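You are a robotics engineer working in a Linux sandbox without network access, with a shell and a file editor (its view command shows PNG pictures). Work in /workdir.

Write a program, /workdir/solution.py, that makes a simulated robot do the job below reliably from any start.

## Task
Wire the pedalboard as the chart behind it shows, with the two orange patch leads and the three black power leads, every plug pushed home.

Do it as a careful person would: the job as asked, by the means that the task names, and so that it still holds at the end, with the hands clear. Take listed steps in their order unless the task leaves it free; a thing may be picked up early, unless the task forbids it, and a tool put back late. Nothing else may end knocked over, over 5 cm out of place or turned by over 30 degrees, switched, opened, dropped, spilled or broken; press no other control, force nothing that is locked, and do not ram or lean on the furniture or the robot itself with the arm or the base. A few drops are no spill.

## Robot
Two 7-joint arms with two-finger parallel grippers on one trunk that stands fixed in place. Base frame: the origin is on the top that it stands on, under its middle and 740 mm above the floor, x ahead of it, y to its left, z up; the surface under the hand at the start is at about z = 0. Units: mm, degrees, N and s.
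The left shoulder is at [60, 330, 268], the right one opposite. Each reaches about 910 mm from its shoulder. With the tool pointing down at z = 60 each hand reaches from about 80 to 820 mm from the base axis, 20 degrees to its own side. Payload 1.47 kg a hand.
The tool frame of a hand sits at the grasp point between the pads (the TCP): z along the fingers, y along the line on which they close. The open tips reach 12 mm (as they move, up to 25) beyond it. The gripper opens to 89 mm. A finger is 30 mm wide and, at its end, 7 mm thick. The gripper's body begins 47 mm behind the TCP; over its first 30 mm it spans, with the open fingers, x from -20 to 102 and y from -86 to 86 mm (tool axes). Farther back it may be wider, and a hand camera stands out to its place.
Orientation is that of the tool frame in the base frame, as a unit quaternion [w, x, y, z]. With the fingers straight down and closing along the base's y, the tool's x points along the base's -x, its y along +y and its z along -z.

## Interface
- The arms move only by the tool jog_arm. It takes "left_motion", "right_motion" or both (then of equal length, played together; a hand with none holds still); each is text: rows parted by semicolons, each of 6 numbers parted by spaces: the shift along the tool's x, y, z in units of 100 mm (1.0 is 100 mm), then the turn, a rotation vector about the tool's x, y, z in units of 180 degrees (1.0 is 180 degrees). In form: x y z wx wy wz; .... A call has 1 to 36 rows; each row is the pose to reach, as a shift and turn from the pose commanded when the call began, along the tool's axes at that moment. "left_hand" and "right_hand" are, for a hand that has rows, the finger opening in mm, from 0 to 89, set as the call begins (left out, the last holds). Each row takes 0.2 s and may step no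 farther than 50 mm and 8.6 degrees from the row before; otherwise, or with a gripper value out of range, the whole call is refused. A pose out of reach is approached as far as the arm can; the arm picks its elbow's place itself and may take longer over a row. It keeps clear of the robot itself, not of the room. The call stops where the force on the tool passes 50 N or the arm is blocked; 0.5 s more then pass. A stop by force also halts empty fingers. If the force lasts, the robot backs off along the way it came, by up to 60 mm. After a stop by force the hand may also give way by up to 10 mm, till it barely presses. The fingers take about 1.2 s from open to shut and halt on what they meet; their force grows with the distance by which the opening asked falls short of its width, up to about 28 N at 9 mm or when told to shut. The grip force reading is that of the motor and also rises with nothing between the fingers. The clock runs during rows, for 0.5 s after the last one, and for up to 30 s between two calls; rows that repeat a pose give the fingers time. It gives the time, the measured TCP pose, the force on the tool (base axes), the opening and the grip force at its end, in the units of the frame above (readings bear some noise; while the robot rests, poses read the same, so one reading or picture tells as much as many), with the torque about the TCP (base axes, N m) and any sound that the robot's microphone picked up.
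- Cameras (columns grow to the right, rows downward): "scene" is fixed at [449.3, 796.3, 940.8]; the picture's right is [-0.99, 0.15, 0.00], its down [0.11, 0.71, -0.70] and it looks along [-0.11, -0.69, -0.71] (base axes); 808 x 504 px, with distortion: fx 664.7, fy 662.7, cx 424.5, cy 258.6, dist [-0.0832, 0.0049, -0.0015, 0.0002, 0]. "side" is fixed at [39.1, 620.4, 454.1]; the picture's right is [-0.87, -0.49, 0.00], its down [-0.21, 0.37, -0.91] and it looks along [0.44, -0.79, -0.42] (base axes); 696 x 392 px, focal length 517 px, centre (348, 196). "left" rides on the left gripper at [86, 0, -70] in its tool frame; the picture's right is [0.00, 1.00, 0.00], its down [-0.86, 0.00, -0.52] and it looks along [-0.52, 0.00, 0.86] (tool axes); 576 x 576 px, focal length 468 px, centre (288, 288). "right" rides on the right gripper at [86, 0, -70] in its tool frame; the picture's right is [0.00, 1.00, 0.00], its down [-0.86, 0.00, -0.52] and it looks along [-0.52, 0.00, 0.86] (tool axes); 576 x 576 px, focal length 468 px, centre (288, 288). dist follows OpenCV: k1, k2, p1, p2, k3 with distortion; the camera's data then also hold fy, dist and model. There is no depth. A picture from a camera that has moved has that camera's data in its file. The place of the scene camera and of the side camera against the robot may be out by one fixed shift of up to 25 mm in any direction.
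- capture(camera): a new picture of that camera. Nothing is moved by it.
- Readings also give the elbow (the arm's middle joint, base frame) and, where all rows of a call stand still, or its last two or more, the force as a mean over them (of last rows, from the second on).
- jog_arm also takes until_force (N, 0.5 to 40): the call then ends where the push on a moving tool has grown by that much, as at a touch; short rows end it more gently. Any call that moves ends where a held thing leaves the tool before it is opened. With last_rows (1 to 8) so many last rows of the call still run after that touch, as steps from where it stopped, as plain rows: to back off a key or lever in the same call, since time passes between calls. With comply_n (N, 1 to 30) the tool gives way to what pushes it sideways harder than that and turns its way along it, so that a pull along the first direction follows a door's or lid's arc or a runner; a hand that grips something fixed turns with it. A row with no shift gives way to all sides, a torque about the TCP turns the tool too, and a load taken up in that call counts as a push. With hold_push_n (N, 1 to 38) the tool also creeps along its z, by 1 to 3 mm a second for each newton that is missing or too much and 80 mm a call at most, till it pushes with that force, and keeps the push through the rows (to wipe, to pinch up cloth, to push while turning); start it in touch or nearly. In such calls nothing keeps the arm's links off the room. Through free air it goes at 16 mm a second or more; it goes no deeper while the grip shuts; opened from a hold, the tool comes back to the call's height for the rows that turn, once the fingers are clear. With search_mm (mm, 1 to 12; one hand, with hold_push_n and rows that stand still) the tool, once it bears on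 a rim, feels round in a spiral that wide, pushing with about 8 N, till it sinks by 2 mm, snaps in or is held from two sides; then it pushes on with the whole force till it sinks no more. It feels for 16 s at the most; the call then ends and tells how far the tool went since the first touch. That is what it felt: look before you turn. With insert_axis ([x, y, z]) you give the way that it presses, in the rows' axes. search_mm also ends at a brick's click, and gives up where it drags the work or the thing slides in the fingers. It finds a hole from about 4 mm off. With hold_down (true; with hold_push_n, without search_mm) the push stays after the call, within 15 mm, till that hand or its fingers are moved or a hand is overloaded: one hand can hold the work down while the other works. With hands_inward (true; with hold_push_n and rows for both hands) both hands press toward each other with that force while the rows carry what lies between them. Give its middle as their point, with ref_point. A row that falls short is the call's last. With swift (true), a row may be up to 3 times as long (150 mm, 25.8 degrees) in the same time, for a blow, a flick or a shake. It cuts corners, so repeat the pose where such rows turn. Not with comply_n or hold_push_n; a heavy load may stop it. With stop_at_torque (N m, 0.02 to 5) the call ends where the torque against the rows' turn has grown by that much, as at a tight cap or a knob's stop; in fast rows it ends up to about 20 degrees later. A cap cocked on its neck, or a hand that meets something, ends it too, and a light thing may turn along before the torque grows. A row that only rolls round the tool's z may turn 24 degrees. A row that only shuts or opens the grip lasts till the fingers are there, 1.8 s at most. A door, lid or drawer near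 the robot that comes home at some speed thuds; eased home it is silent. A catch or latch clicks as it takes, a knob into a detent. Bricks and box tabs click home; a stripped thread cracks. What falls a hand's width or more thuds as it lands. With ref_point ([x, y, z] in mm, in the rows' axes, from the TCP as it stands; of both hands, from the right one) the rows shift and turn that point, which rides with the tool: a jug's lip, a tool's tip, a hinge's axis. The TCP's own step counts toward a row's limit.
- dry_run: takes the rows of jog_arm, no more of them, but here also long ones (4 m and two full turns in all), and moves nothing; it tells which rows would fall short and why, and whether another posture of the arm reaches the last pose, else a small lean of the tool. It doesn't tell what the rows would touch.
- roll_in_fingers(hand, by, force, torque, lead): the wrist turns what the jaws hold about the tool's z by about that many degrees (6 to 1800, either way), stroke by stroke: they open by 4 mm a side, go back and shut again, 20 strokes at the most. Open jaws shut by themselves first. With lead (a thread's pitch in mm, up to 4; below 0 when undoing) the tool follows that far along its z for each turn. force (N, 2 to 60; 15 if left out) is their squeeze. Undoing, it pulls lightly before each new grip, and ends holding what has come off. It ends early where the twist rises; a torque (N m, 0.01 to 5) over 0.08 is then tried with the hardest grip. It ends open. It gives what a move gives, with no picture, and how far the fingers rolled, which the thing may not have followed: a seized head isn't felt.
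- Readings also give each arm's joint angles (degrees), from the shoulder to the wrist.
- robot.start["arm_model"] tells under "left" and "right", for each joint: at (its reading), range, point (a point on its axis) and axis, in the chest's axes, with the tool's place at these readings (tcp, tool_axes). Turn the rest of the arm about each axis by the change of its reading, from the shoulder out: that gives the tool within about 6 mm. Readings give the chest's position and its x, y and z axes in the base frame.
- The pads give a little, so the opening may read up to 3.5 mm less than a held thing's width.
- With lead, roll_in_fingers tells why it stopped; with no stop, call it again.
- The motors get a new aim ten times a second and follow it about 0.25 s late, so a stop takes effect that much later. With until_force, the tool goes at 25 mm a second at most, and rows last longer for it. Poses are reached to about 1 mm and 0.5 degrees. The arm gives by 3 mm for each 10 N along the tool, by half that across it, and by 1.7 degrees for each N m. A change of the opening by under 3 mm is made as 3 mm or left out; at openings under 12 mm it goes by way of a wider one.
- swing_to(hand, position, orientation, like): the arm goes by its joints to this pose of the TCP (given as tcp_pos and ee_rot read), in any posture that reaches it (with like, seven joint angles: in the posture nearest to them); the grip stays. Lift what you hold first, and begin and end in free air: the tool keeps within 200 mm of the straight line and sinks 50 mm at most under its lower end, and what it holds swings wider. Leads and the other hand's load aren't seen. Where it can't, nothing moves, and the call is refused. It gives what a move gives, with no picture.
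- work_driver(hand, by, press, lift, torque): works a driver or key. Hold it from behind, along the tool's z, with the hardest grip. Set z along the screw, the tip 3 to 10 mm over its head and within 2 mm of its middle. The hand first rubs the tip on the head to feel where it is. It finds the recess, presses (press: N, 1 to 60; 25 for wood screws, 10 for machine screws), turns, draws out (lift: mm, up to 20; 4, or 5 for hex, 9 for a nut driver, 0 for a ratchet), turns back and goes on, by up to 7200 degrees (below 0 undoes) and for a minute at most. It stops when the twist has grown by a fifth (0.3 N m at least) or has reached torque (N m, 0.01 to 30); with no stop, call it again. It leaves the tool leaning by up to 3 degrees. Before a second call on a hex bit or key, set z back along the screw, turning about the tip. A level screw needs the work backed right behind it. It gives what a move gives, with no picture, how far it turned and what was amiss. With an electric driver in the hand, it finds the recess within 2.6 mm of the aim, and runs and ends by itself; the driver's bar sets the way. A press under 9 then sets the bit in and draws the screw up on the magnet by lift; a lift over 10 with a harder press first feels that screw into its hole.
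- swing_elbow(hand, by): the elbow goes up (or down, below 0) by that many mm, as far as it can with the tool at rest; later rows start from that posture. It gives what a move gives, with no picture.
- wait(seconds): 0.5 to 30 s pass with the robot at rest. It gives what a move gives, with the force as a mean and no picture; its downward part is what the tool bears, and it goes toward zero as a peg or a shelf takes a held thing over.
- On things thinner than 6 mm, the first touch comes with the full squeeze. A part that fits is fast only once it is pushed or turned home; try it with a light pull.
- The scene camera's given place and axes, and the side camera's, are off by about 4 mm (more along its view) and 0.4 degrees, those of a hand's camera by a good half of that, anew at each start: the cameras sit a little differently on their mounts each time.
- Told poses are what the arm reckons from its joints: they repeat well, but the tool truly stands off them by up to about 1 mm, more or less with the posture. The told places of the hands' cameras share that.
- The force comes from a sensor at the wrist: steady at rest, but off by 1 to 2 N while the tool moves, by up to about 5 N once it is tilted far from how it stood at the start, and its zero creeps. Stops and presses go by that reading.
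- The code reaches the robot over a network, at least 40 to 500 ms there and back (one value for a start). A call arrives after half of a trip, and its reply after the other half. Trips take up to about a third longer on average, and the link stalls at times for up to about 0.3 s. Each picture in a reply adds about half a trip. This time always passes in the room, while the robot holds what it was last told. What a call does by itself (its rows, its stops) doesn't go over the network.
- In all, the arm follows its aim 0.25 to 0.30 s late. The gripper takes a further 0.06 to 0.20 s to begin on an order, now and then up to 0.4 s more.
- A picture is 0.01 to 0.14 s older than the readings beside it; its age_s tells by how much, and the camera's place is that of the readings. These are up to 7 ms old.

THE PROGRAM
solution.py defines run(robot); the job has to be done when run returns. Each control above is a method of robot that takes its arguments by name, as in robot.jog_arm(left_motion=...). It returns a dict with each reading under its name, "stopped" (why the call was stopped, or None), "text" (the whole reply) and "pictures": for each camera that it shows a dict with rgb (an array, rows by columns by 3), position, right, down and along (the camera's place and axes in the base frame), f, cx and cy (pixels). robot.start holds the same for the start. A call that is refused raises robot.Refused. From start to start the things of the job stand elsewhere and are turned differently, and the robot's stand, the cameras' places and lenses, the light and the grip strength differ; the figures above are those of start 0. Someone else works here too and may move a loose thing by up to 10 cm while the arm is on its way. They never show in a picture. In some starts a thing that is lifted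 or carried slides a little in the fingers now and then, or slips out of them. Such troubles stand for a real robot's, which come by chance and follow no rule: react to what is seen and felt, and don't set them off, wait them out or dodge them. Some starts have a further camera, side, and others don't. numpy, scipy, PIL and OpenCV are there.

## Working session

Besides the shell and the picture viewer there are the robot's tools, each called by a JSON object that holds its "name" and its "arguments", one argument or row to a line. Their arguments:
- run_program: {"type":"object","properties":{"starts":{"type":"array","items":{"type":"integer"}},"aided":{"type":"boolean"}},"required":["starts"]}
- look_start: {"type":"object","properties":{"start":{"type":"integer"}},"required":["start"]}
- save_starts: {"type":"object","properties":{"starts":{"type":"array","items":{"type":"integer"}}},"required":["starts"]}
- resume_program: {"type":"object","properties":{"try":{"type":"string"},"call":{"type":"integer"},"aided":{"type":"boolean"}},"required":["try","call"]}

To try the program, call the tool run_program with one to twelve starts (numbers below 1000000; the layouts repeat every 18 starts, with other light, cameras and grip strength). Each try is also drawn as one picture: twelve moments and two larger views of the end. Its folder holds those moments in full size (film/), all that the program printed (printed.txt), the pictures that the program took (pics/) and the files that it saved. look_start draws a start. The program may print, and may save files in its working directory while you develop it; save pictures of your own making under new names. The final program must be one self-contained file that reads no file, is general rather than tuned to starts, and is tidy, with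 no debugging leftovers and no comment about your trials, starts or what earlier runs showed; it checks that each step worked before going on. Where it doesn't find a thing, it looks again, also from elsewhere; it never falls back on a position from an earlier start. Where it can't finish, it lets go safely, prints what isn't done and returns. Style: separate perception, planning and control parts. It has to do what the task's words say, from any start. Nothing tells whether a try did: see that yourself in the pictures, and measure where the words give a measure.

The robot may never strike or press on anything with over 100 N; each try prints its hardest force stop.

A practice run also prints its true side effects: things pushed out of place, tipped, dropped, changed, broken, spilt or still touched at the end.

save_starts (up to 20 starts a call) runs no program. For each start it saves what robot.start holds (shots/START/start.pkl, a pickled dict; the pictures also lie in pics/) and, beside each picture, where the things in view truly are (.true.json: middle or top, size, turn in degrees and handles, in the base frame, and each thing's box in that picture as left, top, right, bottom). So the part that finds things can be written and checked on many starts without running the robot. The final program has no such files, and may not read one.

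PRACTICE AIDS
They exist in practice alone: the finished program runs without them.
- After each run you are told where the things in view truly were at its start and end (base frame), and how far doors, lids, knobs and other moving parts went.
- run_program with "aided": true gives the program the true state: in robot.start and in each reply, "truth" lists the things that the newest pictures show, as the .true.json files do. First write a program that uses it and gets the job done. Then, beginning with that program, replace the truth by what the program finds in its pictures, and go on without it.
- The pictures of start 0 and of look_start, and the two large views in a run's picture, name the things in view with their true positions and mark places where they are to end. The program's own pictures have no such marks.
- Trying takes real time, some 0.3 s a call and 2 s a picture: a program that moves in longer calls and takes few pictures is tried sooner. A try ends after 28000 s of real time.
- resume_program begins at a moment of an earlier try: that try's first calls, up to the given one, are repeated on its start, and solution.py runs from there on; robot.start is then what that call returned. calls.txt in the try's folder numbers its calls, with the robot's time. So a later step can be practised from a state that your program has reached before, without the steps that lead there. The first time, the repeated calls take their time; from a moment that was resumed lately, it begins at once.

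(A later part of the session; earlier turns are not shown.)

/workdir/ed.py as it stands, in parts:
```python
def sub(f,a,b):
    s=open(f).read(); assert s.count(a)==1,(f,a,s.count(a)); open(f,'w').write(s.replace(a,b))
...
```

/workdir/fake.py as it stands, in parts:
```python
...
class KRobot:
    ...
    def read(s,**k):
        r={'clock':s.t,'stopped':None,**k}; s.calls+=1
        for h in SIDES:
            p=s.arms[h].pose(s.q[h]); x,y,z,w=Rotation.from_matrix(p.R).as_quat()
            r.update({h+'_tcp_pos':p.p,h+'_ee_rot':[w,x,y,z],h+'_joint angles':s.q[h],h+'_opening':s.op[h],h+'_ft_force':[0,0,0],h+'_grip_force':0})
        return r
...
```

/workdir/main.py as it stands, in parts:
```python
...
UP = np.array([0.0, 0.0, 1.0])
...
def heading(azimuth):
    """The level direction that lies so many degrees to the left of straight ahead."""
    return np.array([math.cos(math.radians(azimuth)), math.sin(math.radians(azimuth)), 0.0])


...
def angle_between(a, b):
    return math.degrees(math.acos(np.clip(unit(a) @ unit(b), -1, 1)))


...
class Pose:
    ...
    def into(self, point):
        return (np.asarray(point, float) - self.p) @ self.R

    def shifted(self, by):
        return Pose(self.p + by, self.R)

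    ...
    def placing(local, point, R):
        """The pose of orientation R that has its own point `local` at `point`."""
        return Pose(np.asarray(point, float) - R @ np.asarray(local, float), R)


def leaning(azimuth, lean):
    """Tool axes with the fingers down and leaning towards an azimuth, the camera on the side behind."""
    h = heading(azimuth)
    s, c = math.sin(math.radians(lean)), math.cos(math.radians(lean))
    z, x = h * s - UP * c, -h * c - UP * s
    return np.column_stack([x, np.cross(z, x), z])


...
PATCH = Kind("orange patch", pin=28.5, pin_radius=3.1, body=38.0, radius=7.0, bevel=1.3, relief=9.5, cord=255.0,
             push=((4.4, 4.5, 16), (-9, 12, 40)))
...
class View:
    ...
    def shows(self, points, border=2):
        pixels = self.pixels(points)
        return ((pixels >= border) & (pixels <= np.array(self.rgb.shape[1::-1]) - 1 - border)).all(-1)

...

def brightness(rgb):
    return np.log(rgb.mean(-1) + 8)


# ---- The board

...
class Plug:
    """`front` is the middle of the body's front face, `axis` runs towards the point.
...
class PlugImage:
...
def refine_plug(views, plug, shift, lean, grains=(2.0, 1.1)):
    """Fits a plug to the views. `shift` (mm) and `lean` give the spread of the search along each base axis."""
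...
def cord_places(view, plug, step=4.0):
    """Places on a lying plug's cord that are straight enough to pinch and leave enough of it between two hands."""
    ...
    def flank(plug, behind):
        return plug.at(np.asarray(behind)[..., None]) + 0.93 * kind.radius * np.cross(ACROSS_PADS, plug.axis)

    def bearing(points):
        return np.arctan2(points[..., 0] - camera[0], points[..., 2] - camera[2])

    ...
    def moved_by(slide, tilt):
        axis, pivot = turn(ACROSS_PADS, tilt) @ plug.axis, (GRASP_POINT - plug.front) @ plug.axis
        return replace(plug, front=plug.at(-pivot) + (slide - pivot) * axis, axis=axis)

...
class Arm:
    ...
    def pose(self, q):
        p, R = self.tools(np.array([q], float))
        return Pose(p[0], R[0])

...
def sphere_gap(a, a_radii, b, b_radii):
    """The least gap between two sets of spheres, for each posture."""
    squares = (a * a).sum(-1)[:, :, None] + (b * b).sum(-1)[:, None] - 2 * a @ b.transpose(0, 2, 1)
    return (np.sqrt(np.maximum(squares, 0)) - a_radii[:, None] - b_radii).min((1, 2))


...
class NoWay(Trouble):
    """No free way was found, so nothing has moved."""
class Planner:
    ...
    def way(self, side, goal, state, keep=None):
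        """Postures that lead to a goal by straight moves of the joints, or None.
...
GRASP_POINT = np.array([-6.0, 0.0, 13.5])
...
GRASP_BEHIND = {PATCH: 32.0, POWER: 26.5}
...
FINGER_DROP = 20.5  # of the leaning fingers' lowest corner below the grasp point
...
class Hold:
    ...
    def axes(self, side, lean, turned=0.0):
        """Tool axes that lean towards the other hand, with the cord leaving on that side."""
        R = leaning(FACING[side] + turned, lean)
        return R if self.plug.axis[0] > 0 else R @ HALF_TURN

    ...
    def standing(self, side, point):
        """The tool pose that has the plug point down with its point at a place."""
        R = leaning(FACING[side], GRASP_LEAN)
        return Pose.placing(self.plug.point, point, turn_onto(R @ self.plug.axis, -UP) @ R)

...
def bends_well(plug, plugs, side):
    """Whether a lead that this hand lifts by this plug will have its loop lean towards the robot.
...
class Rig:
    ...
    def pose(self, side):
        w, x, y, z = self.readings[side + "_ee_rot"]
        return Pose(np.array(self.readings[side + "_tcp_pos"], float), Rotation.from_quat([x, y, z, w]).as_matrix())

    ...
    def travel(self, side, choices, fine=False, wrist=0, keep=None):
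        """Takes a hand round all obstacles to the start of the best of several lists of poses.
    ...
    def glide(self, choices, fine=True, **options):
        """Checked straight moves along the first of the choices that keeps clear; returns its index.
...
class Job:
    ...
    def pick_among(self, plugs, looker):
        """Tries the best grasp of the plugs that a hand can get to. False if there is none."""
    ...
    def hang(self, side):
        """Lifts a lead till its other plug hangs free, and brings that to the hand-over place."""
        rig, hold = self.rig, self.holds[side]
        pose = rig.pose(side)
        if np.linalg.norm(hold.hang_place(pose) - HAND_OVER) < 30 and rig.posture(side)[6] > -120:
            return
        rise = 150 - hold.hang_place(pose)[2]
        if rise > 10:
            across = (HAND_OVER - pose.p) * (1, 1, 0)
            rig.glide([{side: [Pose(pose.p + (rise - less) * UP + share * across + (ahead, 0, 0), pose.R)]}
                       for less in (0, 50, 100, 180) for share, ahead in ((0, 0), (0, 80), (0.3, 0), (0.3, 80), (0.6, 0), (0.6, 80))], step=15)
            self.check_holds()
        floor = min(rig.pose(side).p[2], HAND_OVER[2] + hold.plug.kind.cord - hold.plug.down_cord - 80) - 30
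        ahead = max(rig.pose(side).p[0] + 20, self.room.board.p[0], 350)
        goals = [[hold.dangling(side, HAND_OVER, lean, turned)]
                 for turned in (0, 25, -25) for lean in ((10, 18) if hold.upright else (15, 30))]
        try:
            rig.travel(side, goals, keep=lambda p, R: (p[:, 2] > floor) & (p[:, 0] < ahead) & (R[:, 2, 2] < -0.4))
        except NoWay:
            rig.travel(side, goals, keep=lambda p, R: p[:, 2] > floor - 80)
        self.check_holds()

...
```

View /workdir/tmp_a.png

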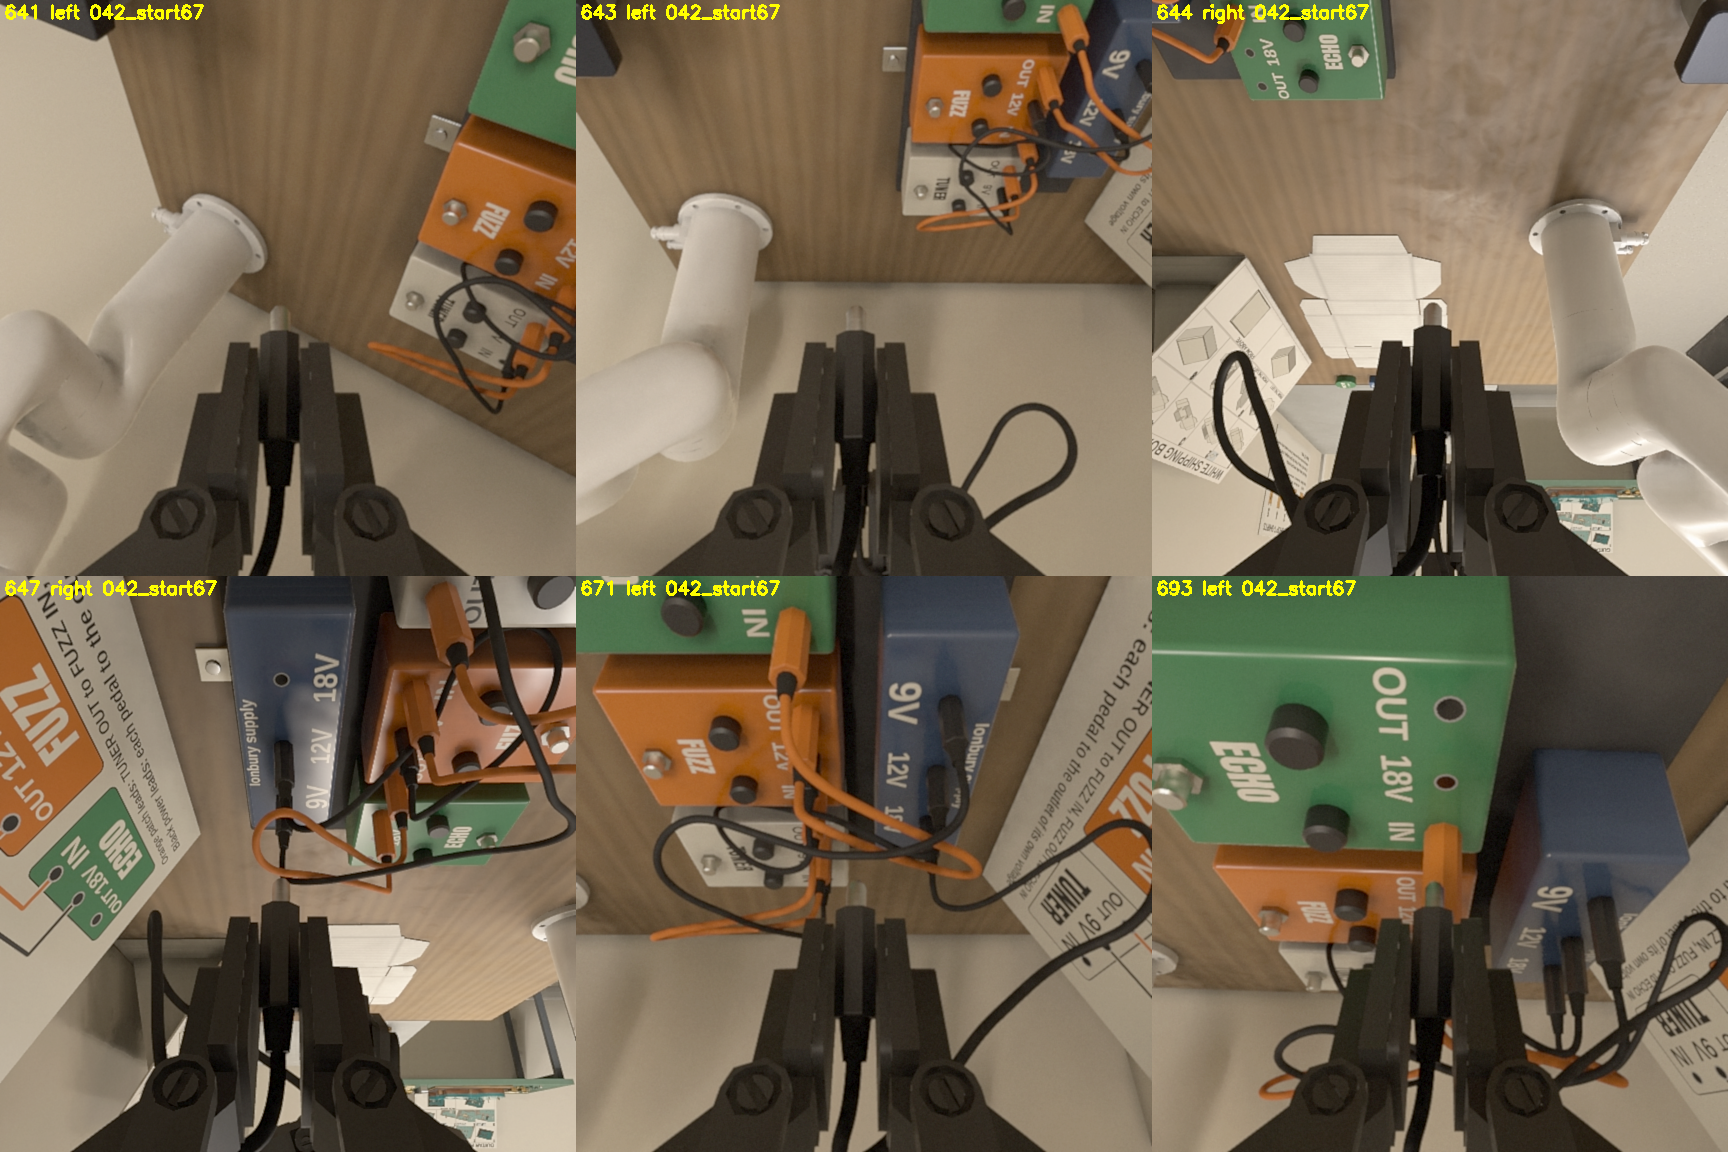

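```bash
cd /workdir; grep -l -E "slipped|leaves|left the tool|no longer at" runs/*/printed.txt; grep -h -E "slipped|leaves|left the tool|no longer at|slid off" runs/*/printed.txt | cut -c1-140 | head -20; echo; awk 'length>120{print FILENAME": "FNR": "$0}' src/*.py
```

```text
runs/019_start27/printed.txt
runs/019_start30/printed.txt
runs/020_start21/printed.txt
runs/020_start26/printed.txt
887 s: the plug has slipped out of the right hand
972 s: the plug has slipped out of the right hand
1037 s:     glide/hang: stopped in row 25 (right hand): the held thing left the tool; the commanded pose is now th heard thud
1037 s: stopped in row 25 (right hand): the held thing left the tool; the commanded pose is now the measured one
1037 s: the plug has slipped out of the right hand
1104 s:     glide/hang: stopped in row 23 (right hand): the held thing left the tool; the commanded pose is now th heard thud
1104 s: stopped in row 23 (right hand): the held thing left the tool; the commanded pose is now the measured one
1104 s: the plug has slipped out of the right hand
337 s: the plug has slipped out of the right hand
343 s:     move/_with_growing_caution: stopped (left hand): the held thing left the tool; the commanded pose is now the measured  heard thud
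343 s: stopped (left hand): the held thing left the tool; the commanded pose is now the measured one
343 s: the plug has slipped out of the left hand
1187 s:     move/_with_growing_caution: stopped (right hand): the held thing left the tool; the commanded pose is now the measured heard thu
1187 s: stopped (right hand): the held thing left the tool; the commanded pose is now the measured one
1187 s: the plug has slipped out of the right hand
1407 s: the plug has slid off its body in the right hand
1091 s: the plug has slid off its body in the right hand
761 s: the plug has slid off its body in the right hand

src/bb_see.py: 20:         camera = Pose(self.camera.out(mount[:3]), self.camera.R @ Rotation.from_rotvec(mount[3:], degrees=True).as_matrix())
src/bb_see.py: 67:     rim = np.array([ndimage.shift(light, (5.3 * math.cos(a), 5.3 * math.sin(a)), order=1, mode="nearest") for a in angles])
src/bb_see.py: 144:         votes = [seems_empty(view, place, kind) for view in views if view.shows([place, place + kind.body * UP], 14).all()]
src/bb_see2.py: 172:     return view.shows(plug.point) and shine + 2 * coolness > 1 and (red - green > 0.42 if kind is PATCH else red - blue < 0.4)
src/bb_see2.py: 186:     """The plugs of a kind that lie flat on the open table, scored by how sure, how free and how little curled they are."""
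src/bb_see2.py: 208:         plug = refine_plug([view], Plug(kind, middles[k] + axes[a] * kind.body / 2, axes[a]), (1.5, 1.5, 0), (0.08, 0.08, 0))
src/bb_see2.py: 328:         return [1000 * (bearing(flank(moved_by(*values), behind)) - seen) for behind, seen in ends.items()] + list(values * (0.01, 0.2))
src/c_plan.py: 234:         self.seeds = self.random.uniform([-100, -55, -100, 70, -80, 10, -175], [100, 45, 100, 165, 80, 120, 175], (60, 7))
src/c_plan.py: 263:         return np.minimum(spare, sphere_gap(centres[:, mine], radii[mine], others[:, its], other_radii[its]) - 15 - self.caution)
src/cc_poses.py: 78:     """How much a hanging plug's point leans too far towards a hand that faces an azimuth; its cord is then in the way."""
src/cc_poses.py: 88:     return any(np.linalg.norm(other.front - partner) < 12 and angle_between(other.axis, plug.axis) < 15 for other in plugs)
src/cc_poses.py: 113:             ranked.append((min(options[0][0], 15) + 100 * plug.score + 28 * bends_well(plug, plugs, side), plug, options))
src/cc_poses.py: 120:     return [Pose((x, 0, z) - out * heading(FACING[side]), leaning(FACING[side] * share, 5)) for (x, out, z), share in stands]
src/cc_poses.py: 149:     ways = [(0, -30, 0, 6), (22, 22, 0, 6), (-20, -45, 0, 6), (35, 35, 0, 6), (22, 22, 18, 6), (0, 0, 18, 6), (0, 0, 0, 36)]
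src/d_control.py: 68:             whole = np.concatenate([now.into(goal.p) / 100, Rotation.from_matrix(now.R.T @ goal.R).as_rotvec() / math.pi])
src/d_control.py: 79:                 stopped = self._call("swing_to", hand=side, position=pose.p.tolist(), orientation=[w, x, y, z], like=q.tolist())
src/d_control.py: 126:             raise NoWay(f"no straight move to {[np.round(poses[-1].p).tolist() for poses in choices[0].values()]} keeps clear")
src/e_job.py: 97:                 if self.pick_among(plugs, side) or self.pick_among([place for plug in plugs for place in cord_places(view, plug)], side):
src/e_job.py: 168:                        for less in (0, 50, 100, 180) for share, ahead in ((0, 0), (0, 80), (0.3, 0), (0.3, 80), (0.6, 0), (0.6, 80))], step=15)
src/e_job.py: 199:                     rig.travel(side, [[Pose.placing(GRASP_POINT, near - back * heading(azimuth) + (back - 55) * UP, leaning(azimuth, lean))]
src/e_job.py: 222:             costs = {angle: hindrance(1.5 * plug.axis, facing - angle) + abs(angle) / 2000 for angle in range(-120, 121, 15)}
src/e_job.py: 225:         turns = sorted((0, 15, -15, 30, -30, 50, -50), key=lambda turned: hindrance(plug.axis, facing + turned) + abs(turned) / 1000)
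src/e_job.py: 227:         grasp, way_in = grasps[rig.glide([{side: [grasp.shifted(-55 * way_in), grasp]} for grasp, way_in in grasps], step=14)]
src/e_job.py: 298:         rig.glide([{side: [self.holds[side].standing(side, point * (1, 1, 0) + 240 * UP), self.holds[side].standing(side, point)]
src/e_job.py: 308:         rig.glide([{side: [start.shifted(up * UP), start.shifted(22 * UP)]} for up in (max(height, 120), height, 50)], step=20)
src/e_job.py: 337:             blocked = force > min(most, np.interp(depth, *kind.push)) or depth > kind.pin + GRASP_BEHIND[kind] - FINGER_DROP
src/e_job.py: 398:                         rig.glide([{side: [high.shifted(far * back + up * UP)]} for up in (150, 110, 70) for far in (60, 30, 0)],
src/e_job.py: 425:             rig.travel(side, [[before.shifted(110 * UP - far * way_in), before, grasp] for far in (40, 10)], fine=True, wrist=1)
src/e_job.py: 487:         self.say(f"no plug in {', '.join(empty)}" if empty else "a plug may not be home, though none is seen to be missing")
```

```bash
cd /workdir; for r in 019_start27 019_start30 020_start21 020_start26; do echo "== $r"; grep -v '^_' runs/$r/printed.txt | grep -B5 -A4 "slipped" | cut -c1-150 | head -32; done
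```

```text
== 019_start27
866 s: FUZZ 12V is empty
881 s:   shut True score 0.00 tilt 0 opening 12.5
884 s:     pull_out/next_step: None heard pop
887 s:     glide/hang: stopped in row 7 (right hand): the force on the tool passed its limit at 53 N (the reading heard None
887 s: stopped in row 7 (right hand): the force on the tool passed its limit at 53 N (the readings are from after the stop); the commanded pose is now
887 s: the plug has slipped out of the right hand
892 s:   lying 
897 s:   lying 
904 s:   lying 
910 s:   lying 
== 019_start30
918 s:   [done] [('o', [41.0, 36.0, 62.0]), ('o', [-44.0, -57.0, 59.0]), ('b', [-14.0, 20.0, 60.0]), ('b', [-6.0, -28.0, 41.0]), ('b', [-7.0, -16.0, 6
927 s: FUZZ 12V is empty
958 s: the fingers did not get hold of the plug in supply 12V
968 s:   shut True score 0.00 tilt 0 opening 11.5
972 s:     pull_out/next_step: None heard pop
972 s: the plug has slipped out of the right hand
980 s:   lying 
987 s:   lying 
994 s:     pick/next_step: None heard thud
996 s:   lying 
--
1014 s:   lying 287,-309:0.46
1023 s:   close [ 286.3 -308.3    6. ] moved 1.1 score 0.51 way (-18, True)
1030 s: the right hand has taken up the black power lead
1037 s:     glide/hang: stopped in row 25 (right hand): the held thing left the tool; the commanded pose is now th heard thud
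1037 s: stopped in row 25 (right hand): the held thing left the tool; the commanded pose is now the measured one
1037 s: the plug has slipped out of the right hand
1042 s:   lying 
1049 s:   lying 
1058 s:   lying 
1064 s:   lying 
--
1080 s:   lying 462,-340:0.47
1090 s:   close [ 461.4 -339.8    6. ] moved 0.2 score 0.41 way (15, True)
1097 s: the right hand has taken up the black power lead
1104 s:     glide/hang: stopped in row 23 (right hand): the held thing left the tool; the commanded pose is now th heard thud
1104 s: stopped in row 23 (right hand): the held thing left the tool; the commanded pose is now the measured one
1104 s: the plug has slipped out of the right hand
standing 8
== 020_start21
304 s:   push False miss [ -0.6   6.2 -12.3] 
321 s:   push False miss [ -2.3  13.1 -12.3] 
324 s: the plug did not snap into FUZZ IN
332 s:   shut True score 0.00 tilt 0 opening 14.0
337 s:     pull_out/next_step: None heard pop
337 s: the plug has slipped out of the right hand
343 s:     move/_with_growing_caution: stopped (left hand): the held thing left the tool; the commanded pose is now the measured  heard thud
343 s: stopped (left hand): the held thing left the tool; the commanded pose is now the measured one
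343 s: the plug has slipped out of the left hand
349 s:     pick/next_step: None heard thud
350 s:   lying 300,-338:0.62 217,-274:0.62 150,-209:0.50 160,-174:0.47
362 s:   close [ 159.6 -175.1    7. ] moved 1.1 score 0.70 way (30, True)
368 s: the right hand has taken up the orange patch lead
== 020_start26
1166 s: stopped (left hand): the force on the tool passed its limit at 64 N (the readings are from after the stop); the commanded pose is now the meas
1176 s:   shut True score 0.00 tilt 0 opening 11.6
1180 s:     pull_out/next_step: None heard pop
1187 s:     move/_with_growing_caution: stopped (right hand): the held thing left the tool; the commanded pose is now the measured heard thud
1187 s: stopped (right hand): the held thing left the tool; the commanded pose is now the measured one
1187 s: the plug has slipped out of the right hand
1188 s:     move/_with_growing_caution: stopped (left hand): the force on the tool passed its limit at 61 N (the readings are from heard None
1188 s: stopped (left hand): the force on the tool passed its limit at 61 N (the readings are from after the stop); the commanded pose is now the meas
1189 s:     move/_with_growing_caution: stopped (left hand): the force on the tool passed its limit at 63 N (the readings are from heard None
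1189 s: stopped (left hand): the force on the tool passed its limit at 63 N (the readings are from after the stop); the commanded pose is now the meas
```

```bash
cd /workdir; rm -rf src_042; cp -r src src_042; cat > edit2.py <<'E'
from ed import *
f='src/bb_see.py'
sub(f,'''def brightness(rgb):
    return np.log(rgb.mean(-1) + 8)


''','')
sub(f,'''        camera = Pose(self.camera.out(mount[:3]), self.camera.R @ Rotation.from_rotvec(mount[3:], degrees=True).as_matrix())
''','''        camera = Pose(self.camera.out(mount[:3]),
                      self.camera.R @ Rotation.from_rotvec(mount[3:], degrees=True).as_matrix())
''')
sub(f,'''order=1, mode="nearest") for a in angles])''','''order=1, mode="nearest")
                    for a in angles])''')
sub(f,'''for view in views if view.shows([place, place + kind.body * UP], 14).all()]''','''for view in views
                 if view.shows([place, place + kind.body * UP], 14).all()]''')
f='src/bb_see2.py'
sub(f,'''    return view.shows(plug.point) and shine + 2 * coolness > 1 and (red - green > 0.42 if kind is PATCH else red - blue < 0.4)
''','''    right_colour = red - green > 0.42 if kind is PATCH else red - blue < 0.4
    return view.shows(plug.point) and shine + 2 * coolness > 1 and right_colour
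''')
sub(f,"scored by how sure, how free and how little curled they are.","scored by how sure, free and uncurled they are.")
sub(f,'''        plug = refine_plug([view], Plug(kind, middles[k] + axes[a] * kind.body / 2, axes[a]), (1.5, 1.5, 0), (0.08, 0.08, 0))
''','''        rough = Plug(kind, middles[k] + axes[a] * kind.body / 2, axes[a])
        plug = refine_plug([view], rough, (1.5, 1.5, 0), (0.08, 0.08, 0))
''')
sub(f,'''        return [1000 * (bearing(flank(moved_by(*values), behind)) - seen) for behind, seen in ends.items()] + list(values * (0.01, 0.2))
''','''        errors = [1000 * (bearing(flank(moved_by(*values), behind)) - seen) for behind, seen in ends.items()]
        return errors + list(values * (0.01, 0.2))
''')
f='src/c_plan.py'
sub(f,'''[-100, -55, -100, 70, -80, 10, -175], [100,''','''[-100, -55, -100, 70, -80, 10, -175],
                                         [100,''')
sub(f,'''        return np.minimum(spare, sphere_gap(centres[:, mine], radii[mine], others[:, its], other_radii[its]) - 15 - self.caution)
''','''        between = sphere_gap(centres[:, mine], radii[mine], others[:, its], other_radii[its])
        return np.minimum(spare, between - 15 - self.caution)
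''')
f='src/cc_poses.py'
sub(f,"How much a hanging plug's point leans too far towards a hand that faces an azimuth; its cord is then in the way.","How far a hanging plug's point leans too much towards a hand facing an azimuth, with its cord in the way.")
sub(f,'''angle_between(other.axis, plug.axis) < 15 for other in plugs)''','''angle_between(other.axis, plug.axis) < 15
               for other in plugs)''')
sub(f,'''            ranked.append((min(options[0][0], 15) + 100 * plug.score + 28 * bends_well(plug, plugs, side), plug, options))
''','''            merit = min(options[0][0], 15) + 100 * plug.score + 28 * bends_well(plug, plugs, side)
            ranked.append((merit, plug, options))
''')
sub(f,'''share, 5)) for (x, out, z), share in stands]''','''share, 5))
            for (x, out, z), share in stands]''')
sub(f,'''(35, 35, 0, 6), (22, 22, 18, 6)''','''(35, 35, 0, 6),
            (22, 22, 18, 6)''')
f='src/d_control.py'
sub(f,'''            whole = np.concatenate([now.into(goal.p) / 100, Rotation.from_matrix(now.R.T @ goal.R).as_rotvec() / math.pi])
''','''            spin = Rotation.from_matrix(now.R.T @ goal.R).as_rotvec()
            whole = np.concatenate([now.into(goal.p) / 100, spin / math.pi])
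''')
sub(f,'''orientation=[w, x, y, z], like=q.tolist())''','''orientation=[w, x, y, z],
                                     like=q.tolist())''')
sub(f,'''            raise NoWay(f"no straight move to {[np.round(poses[-1].p).tolist() for poses in choices[0].values()]} keeps clear")
''','''            ends = [np.round(poses[-1].p).tolist() for poses in choices[0].values()]
            raise NoWay(f"no straight move to {ends} keeps clear")
''')
f='src/e_job.py'
sub(f,'''                if self.pick_among(plugs, side) or self.pick_among([place for plug in plugs for place in cord_places(view, plug)], side):
                    return
''','''                if self.pick_among(plugs, side):
                    return
                if self.pick_among([place for plug in plugs for place in cord_places(view, plug)], side):
                    return
''')
sub(f,'''            rig.glide([{side: [Pose(pose.p + (rise - less) * UP + share * across + (ahead, 0, 0), pose.R)]}
                       for less in (0, 50, 100, 180) for share, ahead in ((0, 0), (0, 80), (0.3, 0), (0.3, 80), (0.6, 0), (0.6, 80))], step=15)
''','''            rig.glide([{side: [Pose(pose.p + (rise - less) * UP + share * across + (ahead, 0, 0), pose.R)]}
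                       for less in (0, 50, 100, 180) for share in (0, 0.3, 0.6) for ahead in (0, 80)], step=15)
''')
sub(f,'''                    rig.travel(side, [[Pose.placing(GRASP_POINT, near - back * heading(azimuth) + (back - 55) * UP, leaning(azimuth, lean))]
''','''                    rig.travel(side, [[Pose.placing(GRASP_POINT, near - back * heading(azimuth) + (back - 55) * UP,
                                                    leaning(azimuth, lean))]
''')
sub(f,'''abs(angle) / 2000 for angle in range(-120, 121, 15)}''','''abs(angle) / 2000
                     for angle in range(-120, 121, 15)}''')
sub(f,'''(0, 15, -15, 30, -30, 50, -50), key=''','''(0, 15, -15, 30, -30, 50, -50),
                       key=''')
sub(f,'''        grasp, way_in = grasps[rig.glide([{side: [grasp.shifted(-55 * way_in), grasp]} for grasp, way_in in grasps], step=14)]
''','''        chosen = rig.glide([{side: [grasp.shifted(-55 * way_in), grasp]} for grasp, way_in in grasps], step=14)
        grasp, way_in = grasps[chosen]
''')
sub(f,'''+ 240 * UP), self.holds[side].standing(side, point)]''','''+ 240 * UP),
                           self.holds[side].standing(side, point)]''')
sub(f,'''start.shifted(22 * UP)]} for up in (max(height, 120), height, 50)], step=20)''','''start.shifted(22 * UP)]}
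                   for up in (max(height, 120), height, 50)], step=20)''')
sub(f,'''            blocked = force > min(most, np.interp(depth, *kind.push)) or depth > kind.pin + GRASP_BEHIND[kind] - FINGER_DROP
''','''            blocked = (force > min(most, np.interp(depth, *kind.push))
                       or depth > kind.pin + GRASP_BEHIND[kind] - FINGER_DROP)
''')
sub(f,'''up * UP)]} for up in (150, 110, 70) for far in (60, 30, 0)],
                                  until_force=most)''','''up * UP)]}
                                   for up in (150, 110, 70) for far in (60, 30, 0)], until_force=most)''')
sub(f,'''for far in (40, 10)], fine=True, wrist=1)''','''for far in (40, 10)],
                       fine=True, wrist=1)''')
sub(f,"a plug may not be home, though none is seen to be missing","a plug may not be home, though none is missing")
E
python3 edit2.py && sh build.sh && awk 'length>120{print FILENAME": "FNR": "$0}' main.py; timeout 300 python3 fake.py 0,9,14 2>&1 | tail; grep -n -i -E "start [0-9]|trial|debug|pickle|open\(|truth" main.py; python3 - <<'E'
import ast,re
s=open('/workdir/main.py').read(); t=ast.parse(s)
names=[n.name for n in ast.walk(t) if isinstance(n,(ast.FunctionDef,ast.ClassDef))]+[x.id for n in t.body if isinstance(n,ast.Assign) for x in n.targets if isinstance(x,ast.Name)]
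print('used once:',[n for n in names if len(re.findall(r'\b'+n+r'\b',s))<2])
for fn in ast.walk(t):
    if isinstance(fn,ast.FunctionDef):
        st={n.id for n in ast.walk(fn) if isinstance(n,ast.Name) and isinstance(n.ctx,ast.Store)}|{a.arg for a in fn.args.args}
        ld={n.id for n in ast.walk(fn) if isinstance(n,ast.Name) and isinstance(n.ctx,ast.Load)}
        if st-ld-{'_','self'}: print(fn.name,st-ld-{'_','self'})
E
```

```text
0 ok 10 t 573 calls 346 swings 103 pics 116 cpu 12 [] r1:24/46/x250 l1:24/129/x250 r1:39/65/x250 l1:18/63/x250 l1:21/44/x250
9 ok 10 t 571 calls 345 swings 102 pics 116 cpu 17 [] r3:75/35/x314 l1:22/131/x250 r1:33/62/x250 l1:26/109/x250 l1:14/101/x250
14 ok 10 t 573 calls 347 swings 104 pics 116 cpu 13 [] r1:24/78/x250 l1:24/73/x250 r1:28/81/x250 l1:22/79/x250 l1:36/87/x250
284:    trials = near + level_grid((-reach, reach + 0.1), (-reach, reach + 0.1), 0, 0.5).reshape(-1, 1, 3)
285:    step = np.log(view.sample(trials + 4.1 * spokes, light) + 8) - np.log(view.sample(trials + 2.2 * spokes, light) + 8)
289:    centre = trials[np.argmax(score), 0]
used once: []
```

```bash
cd /workdir; cp main.py solution.py; cp solution.py sol_043.py; md5sum solution.py
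```

```text
602204b4cc01295ba70a6aa2dc922cab  solution.py
```

{"name": "run_program", "arguments": {
  "starts": [53,60,62,1800]
}}

```text
start 53: the program ran to its end; ended at 939 s after 591 calls; force stops 0; side effects: none; picture: runs/043_start53/film.png
truly, at the start (base frame, mm): orange patch lead middle [305.0, -346.0, 3.0]; orange patch plug middle [205.0, -332.0, 7.0], turned -88.0 degrees; orange patch plug middle [206.0, -368.0, 7.0], turned -88.0 degrees; orange patch lead middle [447.0, -452.0, 3.0]; orange patch plug middle [359.0, -402.0, 7.0], turned -109.0 degrees; orange patch plug middle [347.0, -436.0, 7.0], turned -109.0 degrees; black power lead middle [280.0, 71.0, 3.0]; black power plug middle [180.0, 107.0, 6.0], turned -101.0 degrees; black power plug middle [173.0, 72.0, 6.0], turned -101.0 degrees; black power lead middle [381.0, 159.0, 3.0]; black power plug middle [275.0, 167.0, 6.0], turned -85.0 degrees; black power plug middle [278.0, 131.0, 6.0], turned -85.0 degrees; black power lead middle [230.0, 226.0, 3.0]; black power plug middle [124.0, 213.0, 6.0], turned -73.0 degrees; black power plug middle [134.0, 179.0, 6.0], turned -73.0 degrees; wiring chart middle [593.0, -147.0, 133.0], turned -91.0 degrees
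truly, at the end (base frame, mm): orange patch lead middle [387.0, -93.0, 129.0]; orange patch plug middle [348.0, -52.0, 72.0], turned -143.0 degrees; orange patch plug middle [348.0, -100.0, 72.0], turned 17.0 degrees; orange patch lead middle [304.0, -191.0, 128.0]; orange patch plug middle [348.0, -208.0, 72.0], turned 28.0 degrees; orange patch plug middle [348.0, -160.0, 72.0], turned -173.0 degrees; black power lead middle [338.0, -147.0, 128.0]; black power plug middle [348.0, -238.0, 78.0], turned 31.0 degrees; black power plug middle [417.0, -85.0, 88.0], turned -123.0 degrees; black power lead middle [337.0, -145.0, 101.0]; black power plug middle [417.0, -130.0, 88.0], turned 31.0 degrees; black power plug middle [348.0, -130.0, 78.0], turned -118.0 degrees; black power lead middle [340.0, -116.0, 126.0]; black power plug middle [417.0, -175.0, 88.0], turned 34.0 degrees; black power plug middle [348.0, -22.0, 78.0], turned -130.0 degrees; white shipping box lid flap middle [320.0, 317.0, 2.0], turned to 0.0 degrees (shut 90.0, open 0.0)
truly, parts that move: white shipping box lid flap turns from 90 (shut) to 0 (open) degrees: 0 at the start, 0 to 0 on the way, 0 at the end
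38 s: the board is at [ 348.5 -130.4   64.3], the wall at y = -536
58 s: the right hand has taken up the orange patch lead
107 s: the left hand has a plug upright
142 s: the right hand has a plug upright
177 s: TUNER OUT is plugged
221 s: FUZZ IN is plugged
252 s: the left hand has taken up the black power lead
286 s: the right hand has a plug upright
321 s: the left hand has a plug upright
345 s: supply 12V is plugged
378 s: FUZZ 12V is plugged
411 s: the right hand has taken up the orange patch lead
475 s: the left hand has a plug upright
513 s: the right hand has a plug upright
544 s: FUZZ OUT is plugged
583 s: ECHO IN is plugged
614 s: the left hand has taken up the black power lead
657 s: the right hand has a plug upright
691 s: the left hand has a plug upright
718 s: supply 9V is plugged
754 s: TUNER 9V is plugged
790 s: the left hand has taken up the black power lead
825 s: the right hand has a plug upright
860 s: the left hand has a plug upright
889 s: supply 18V is plugged
924 s: ECHO 18V is plugged

start 60: the program ran to its end; ended at 1063 s after 630 calls; force stops 0; side effects: none; picture: runs/043_start60/film.png
truly, at the start (base frame, mm): orange patch lead middle [385.0, -309.0, 3.0]; orange patch plug middle [285.0, -294.0, 7.0], turned -89.0 degrees; orange patch plug middle [286.0, -330.0, 7.0], turned -89.0 degrees; orange patch lead middle [248.0, -428.0, 3.0]; orange patch plug middle [163.0, -374.0, 7.0], turned -112.0 degrees; orange patch plug middle [149.0, -407.0, 7.0], turned -112.0 degrees; black power lead middle [189.0, 90.0, 3.0]; black power plug middle [102.0, 70.0, 6.0], turned -97.0 degrees; black power plug middle [98.0, 34.0, 6.0], turned -97.0 degrees; black power lead middle [205.0, 170.0, 3.0]; black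 power plug middle [102.0, 199.0, 6.0], turned -96.0 degrees; black power plug middle [98.0, 164.0, 6.0], turned -96.0 degrees; black power lead middle [271.0, 298.0, 3.0]; black power plug middle [165.0, 310.0, 6.0], turned -87.0 degrees; black power plug middle [167.0, 274.0, 6.0], turned -87.0 degrees; wiring chart middle [539.0, -49.0, 133.0], turned -89.0 degrees
truly, at the end (base frame, mm): orange patch lead middle [338.0, -44.0, 129.0]; orange patch plug middle [298.0, -2.0, 72.0], turned -148.0 degrees; orange patch plug middle [298.0, -50.0, 72.0], turned 22.0 degrees; orange patch lead middle [254.0, -137.0, 125.0]; orange patch plug middle [298.0, -158.0, 72.0], turned 45.0 degrees; orange patch plug middle [298.0, -110.0, 72.0], turned 173.0 degrees; black power lead middle [363.0, -25.0, 148.0]; black power plug middle [298.0, 28.0, 78.0], turned -125.0 degrees; black power plug middle [367.0, -125.0, 88.0], turned -66.0 degrees; black power lead middle [292.0, -105.0, 93.0]; black power plug middle [366.0, -80.0, 89.0], turned 32.0 degrees; black power plug middle [298.0, -80.0, 78.0], turned -131.0 degrees; black power lead middle [292.0, -95.0, 130.0]; black power plug middle [298.0, -188.0, 78.0], turned 33.0 degrees; black power plug middle [367.0, -35.0, 88.0], turned -130.0 degrees; white shipping box lid flap middle [270.0, 367.0, 2.0], turned to 0.0 degrees (shut 90.0, open 0.0)
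truly, parts that move: white shipping box lid flap turns from 90 (shut) to 0 (open) degrees: 0 at the start, 0 to 0 on the way, 0 at the end
41 s: the board is at [297.7 -80.   64.4], the wall at y = -484
68 s: the right hand has taken up the orange patch lead
123 s: the left hand has a plug upright
180 s: the right hand has a plug upright
213 s: TUNER OUT is plugged
250 s: FUZZ IN is plugged
284 s: the left hand has taken up the black power lead
321 s: the right hand has a plug upright
359 s: the left hand has a plug upright
386 s: supply 12V is plugged
417 s: FUZZ 12V is plugged
448 s: the right hand has taken up the orange patch lead
513 s: the left hand has a plug upright
548 s: the right hand has a plug upright
580 s: FUZZ OUT is plugged
618 s: ECHO IN is plugged
652 s: the left hand has taken up the black power lead
690 s: the right hand has a plug upright
730 s: the left hand has a plug upright
762 s: supply 9V is plugged
798 s: TUNER 9V is plugged
840 s: the left hand has taken up the black power lead
883 s: the right hand has a plug upright
955 s: the fingers missed the hanging plug
982 s: the left hand has a plug upright
1012 s: supply 18V is plugged
1048 s: ECHO 18V is plugged

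start 62: the program ran to its end; ended at 963 s after 615 calls; force stops 0; side effects: none; picture: runs/043_start62/film.png
truly, at the start (base frame, mm): orange patch lead middle [276.0, -247.0, 3.0]; orange patch lead middle [301.0, -327.0, 3.0]; black power lead middle [291.0, 94.0, 5.0]; black power plug middle [218.0, 55.0, 6.0], turned -88.0 degrees; black power plug middle [219.0, 19.0, 6.0], turned -88.0 degrees; black power lead middle [372.0, 168.0, 3.0]; black power plug middle [271.0, 201.0, 6.0], turned -101.0 degrees; black power plug middle [266.0, 166.0, 6.0], turned -99.0 degrees; black power lead middle [298.0, 195.0, 3.0]; black power plug middle [205.0, 241.0, 6.0], turned -105.0 degrees; black power plug middle [189.0, 208.0, 6.0], turned -105.0 degrees; white shipping box lid flap middle [370.0, 367.0, 2.0], turned to 0.0 degrees (shut 90.0, open 0.0); wiring chart middle [634.0, -117.0, 133.0], turned -90.0 degrees; white shipping box lid middle [370.0, 461.0, 2.0], turned to 0.0 degrees (shut 90.0, open 0.0); white shipping box right lid wing middle [273.0, 457.0, 2.0], turned to 0.0 degrees (shut 90.0, open 0.0); white shipping box left lid wing middle [467.0, 457.0, 2.0], turned to 0.0 degrees (shut 90.0, open 0.0)
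truly, at the end (base frame, mm): orange patch lead middle [368.0, -33.0, 121.0]; orange patch plug middle [398.0, -50.0, 72.0], turned -59.0 degrees; orange patch plug middle [398.0, -2.0, 72.0], turned -177.0 degrees; orange patch lead middle [353.0, -136.0, 128.0]; orange patch plug middle [398.0, -158.0, 72.0], turned 45.0 degrees; orange patch plug middle [398.0, -110.0, 72.0], turned -177.0 degrees; black power lead middle [467.0, -44.0, 106.0]; black power plug middle [467.0, -125.0, 88.0], turned -171.0 degrees; black power plug middle [398.0, 28.0, 78.0], turned 34.0 degrees; black power lead middle [388.0, -95.0, 130.0]; black power plug middle [398.0, -188.0, 78.0], turned 30.0 degrees; black power plug middle [467.0, -35.0, 88.0], turned -121.0 degrees; black power lead middle [387.0, -98.0, 101.0]; black power plug middle [467.0, -80.0, 88.0], turned 28.0 degrees; black power plug middle [398.0, -80.0, 78.0], turned -120.0 degrees; white shipping box lid flap middle [370.0, 367.0, 2.0], turned to 0.0 degrees (shut 90.0, open 0.0)
truly, parts that move: white shipping box lid flap turns from 90 (shut) to 0 (open) degrees: 0 at the start, 0 to 0 on the way, 0 at the end; white shipping box lid turns from 90 (shut) to 0 (open) degrees: 0 at the start, 0 to 0 on the way, 0 at the end; white shipping box right lid wing turns from 90 (shut) to 0 (open) degrees: 0 at the start, 0 to 0 on the way, 0 at the end; white shipping box left lid wing turns from 90 (shut) to 0 (open) degrees: 0 at the start, 0 to 0 on the way, 0 at the end
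36 s: the board is at [398.6 -80.5  64.7], the wall at y = -489
56 s: the right hand has taken up the orange patch lead
96 s: the left hand has a plug upright
134 s: the right hand has a plug upright
166 s: TUNER OUT is plugged
207 s: FUZZ IN is plugged
240 s: the left hand has taken up the black power lead
273 s: the right hand has a plug upright
307 s: the left hand has a plug upright
332 s: supply 12V is plugged
364 s: FUZZ 12V is plugged
400 s: the right hand has taken up the orange patch lead
457 s: the left hand has a plug upright
495 s: the right hand has a plug upright
530 s: FUZZ OUT is plugged
582 s: ECHO IN is plugged
612 s: the left hand has taken up the black power lead
644 s: the right hand has a plug upright
680 s: the left hand has a plug upright
711 s: supply 9V is plugged
744 s: TUNER 9V is plugged
776 s: the left hand has taken up the black power lead
833 s: the right hand has a plug upright
888 s: the left hand has a plug upright
916 s: supply 18V is plugged
948 s: ECHO 18V is plugged

start 1800: the program ran to its end; ended at 938 s after 593 calls; force stops 0; side effects: none; picture: runs/043_start1800/film.png
truly, at the start (base frame, mm): orange patch lead middle [279.0, -302.0, 12.0]; orange patch plug middle [184.0, -269.0, 7.0], turned -93.0 degrees; orange patch plug middle [182.0, -305.0, 7.0], turned -93.0 degrees; orange patch lead middle [379.0, -369.0, 3.0]; orange patch plug middle [279.0, -358.0, 7.0], turned -86.0 degrees; orange patch plug middle [281.0, -394.0, 7.0], turned -86.0 degrees; black power lead middle [287.0, 89.0, 3.0]; black power plug middle [186.0, 58.0, 6.0], turned -62.0 degrees; black power plug middle [201.0, 25.0, 6.0], turned -67.0 degrees; black power lead middle [362.0, 99.0, 4.0]; black power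 plug middle [287.0, 175.0, 6.0], turned -122.0 degrees; black power plug middle [252.0, 121.0, 6.0], turned -106.0 degrees; black power lead middle [472.0, 202.0, 3.0]; black power plug middle [370.0, 231.0, 6.0], turned -96.0 degrees; black power plug middle [366.0, 195.0, 6.0], turned -96.0 degrees; wiring chart middle [638.0, -206.0, 133.0], turned -90.0 degrees
truly, at the end (base frame, mm): orange patch lead middle [426.0, -67.0, 104.0]; orange patch plug middle [398.0, -52.0, 72.0], turned 163.0 degrees; orange patch plug middle [398.0, -100.0, 72.0], turned 73.0 degrees; orange patch lead middle [355.0, -192.0, 133.0]; orange patch plug middle [398.0, -208.0, 72.0], turned 32.0 degrees; orange patch plug middle [398.0, -160.0, 72.0], turned -174.0 degrees; black power lead middle [386.0, -156.0, 101.0]; black power plug middle [467.0, -130.0, 88.0], turned 38.0 degrees; black power plug middle [398.0, -130.0, 78.0], turned -134.0 degrees; black power lead middle [472.0, -84.0, 103.0]; black power plug middle [398.0, -22.0, 78.0], turned 171.0 degrees; black power plug middle [467.0, -175.0, 88.0], turned 13.0 degrees; black power lead middle [388.0, -146.0, 134.0]; black power plug middle [398.0, -238.0, 78.0], turned 32.0 degrees; black power plug middle [467.0, -85.0, 88.0], turned -120.0 degrees; white shipping box lid flap middle [370.0, 317.0, 2.0], turned to 0.0 degrees (shut 90.0, open 0.0)
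truly, parts that move: white shipping box lid flap turns from 90 (shut) to 0 (open) degrees: 0 at the start, 0 to 0 on the way, 0 at the end
37 s: the board is at [ 397.  -129.5   64.3], the wall at y = -536
56 s: the right hand has taken up the orange patch lead
118 s: the left hand has a plug upright
155 s: the right hand has a plug upright
188 s: TUNER OUT is plugged
226 s: FUZZ IN is plugged
257 s: the left hand has taken up the black power lead
293 s: the right hand has a plug upright
329 s: the left hand has a plug upright
358 s: supply 12V is plugged
391 s: FUZZ 12V is plugged
424 s: the right hand has taken up the orange patch lead
475 s: the left hand has a plug upright
512 s: the right hand has a plug upright
544 s: FUZZ OUT is plugged
582 s: ECHO IN is plugged
612 s: the left hand has taken up the black power lead
649 s: the right hand has a plug upright
685 s: the left hand has a plug upright
714 s: supply 9V is plugged
750 s: TUNER 9V is plugged
784 s: the left hand has taken up the black power lead
820 s: the right hand has a plug upright
858 s: the left hand has a plug upright
886 s: supply 18V is plugged
921 s: ECHO 18V is plugged
```

```bash
cd /workdir; md5sum solution.py; ls runs | tail -5
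```

```text
602204b4cc01295ba70a6aa2dc922cab  solution.py
042_start68
043_start1800
043_start53
043_start60
043_start62
```

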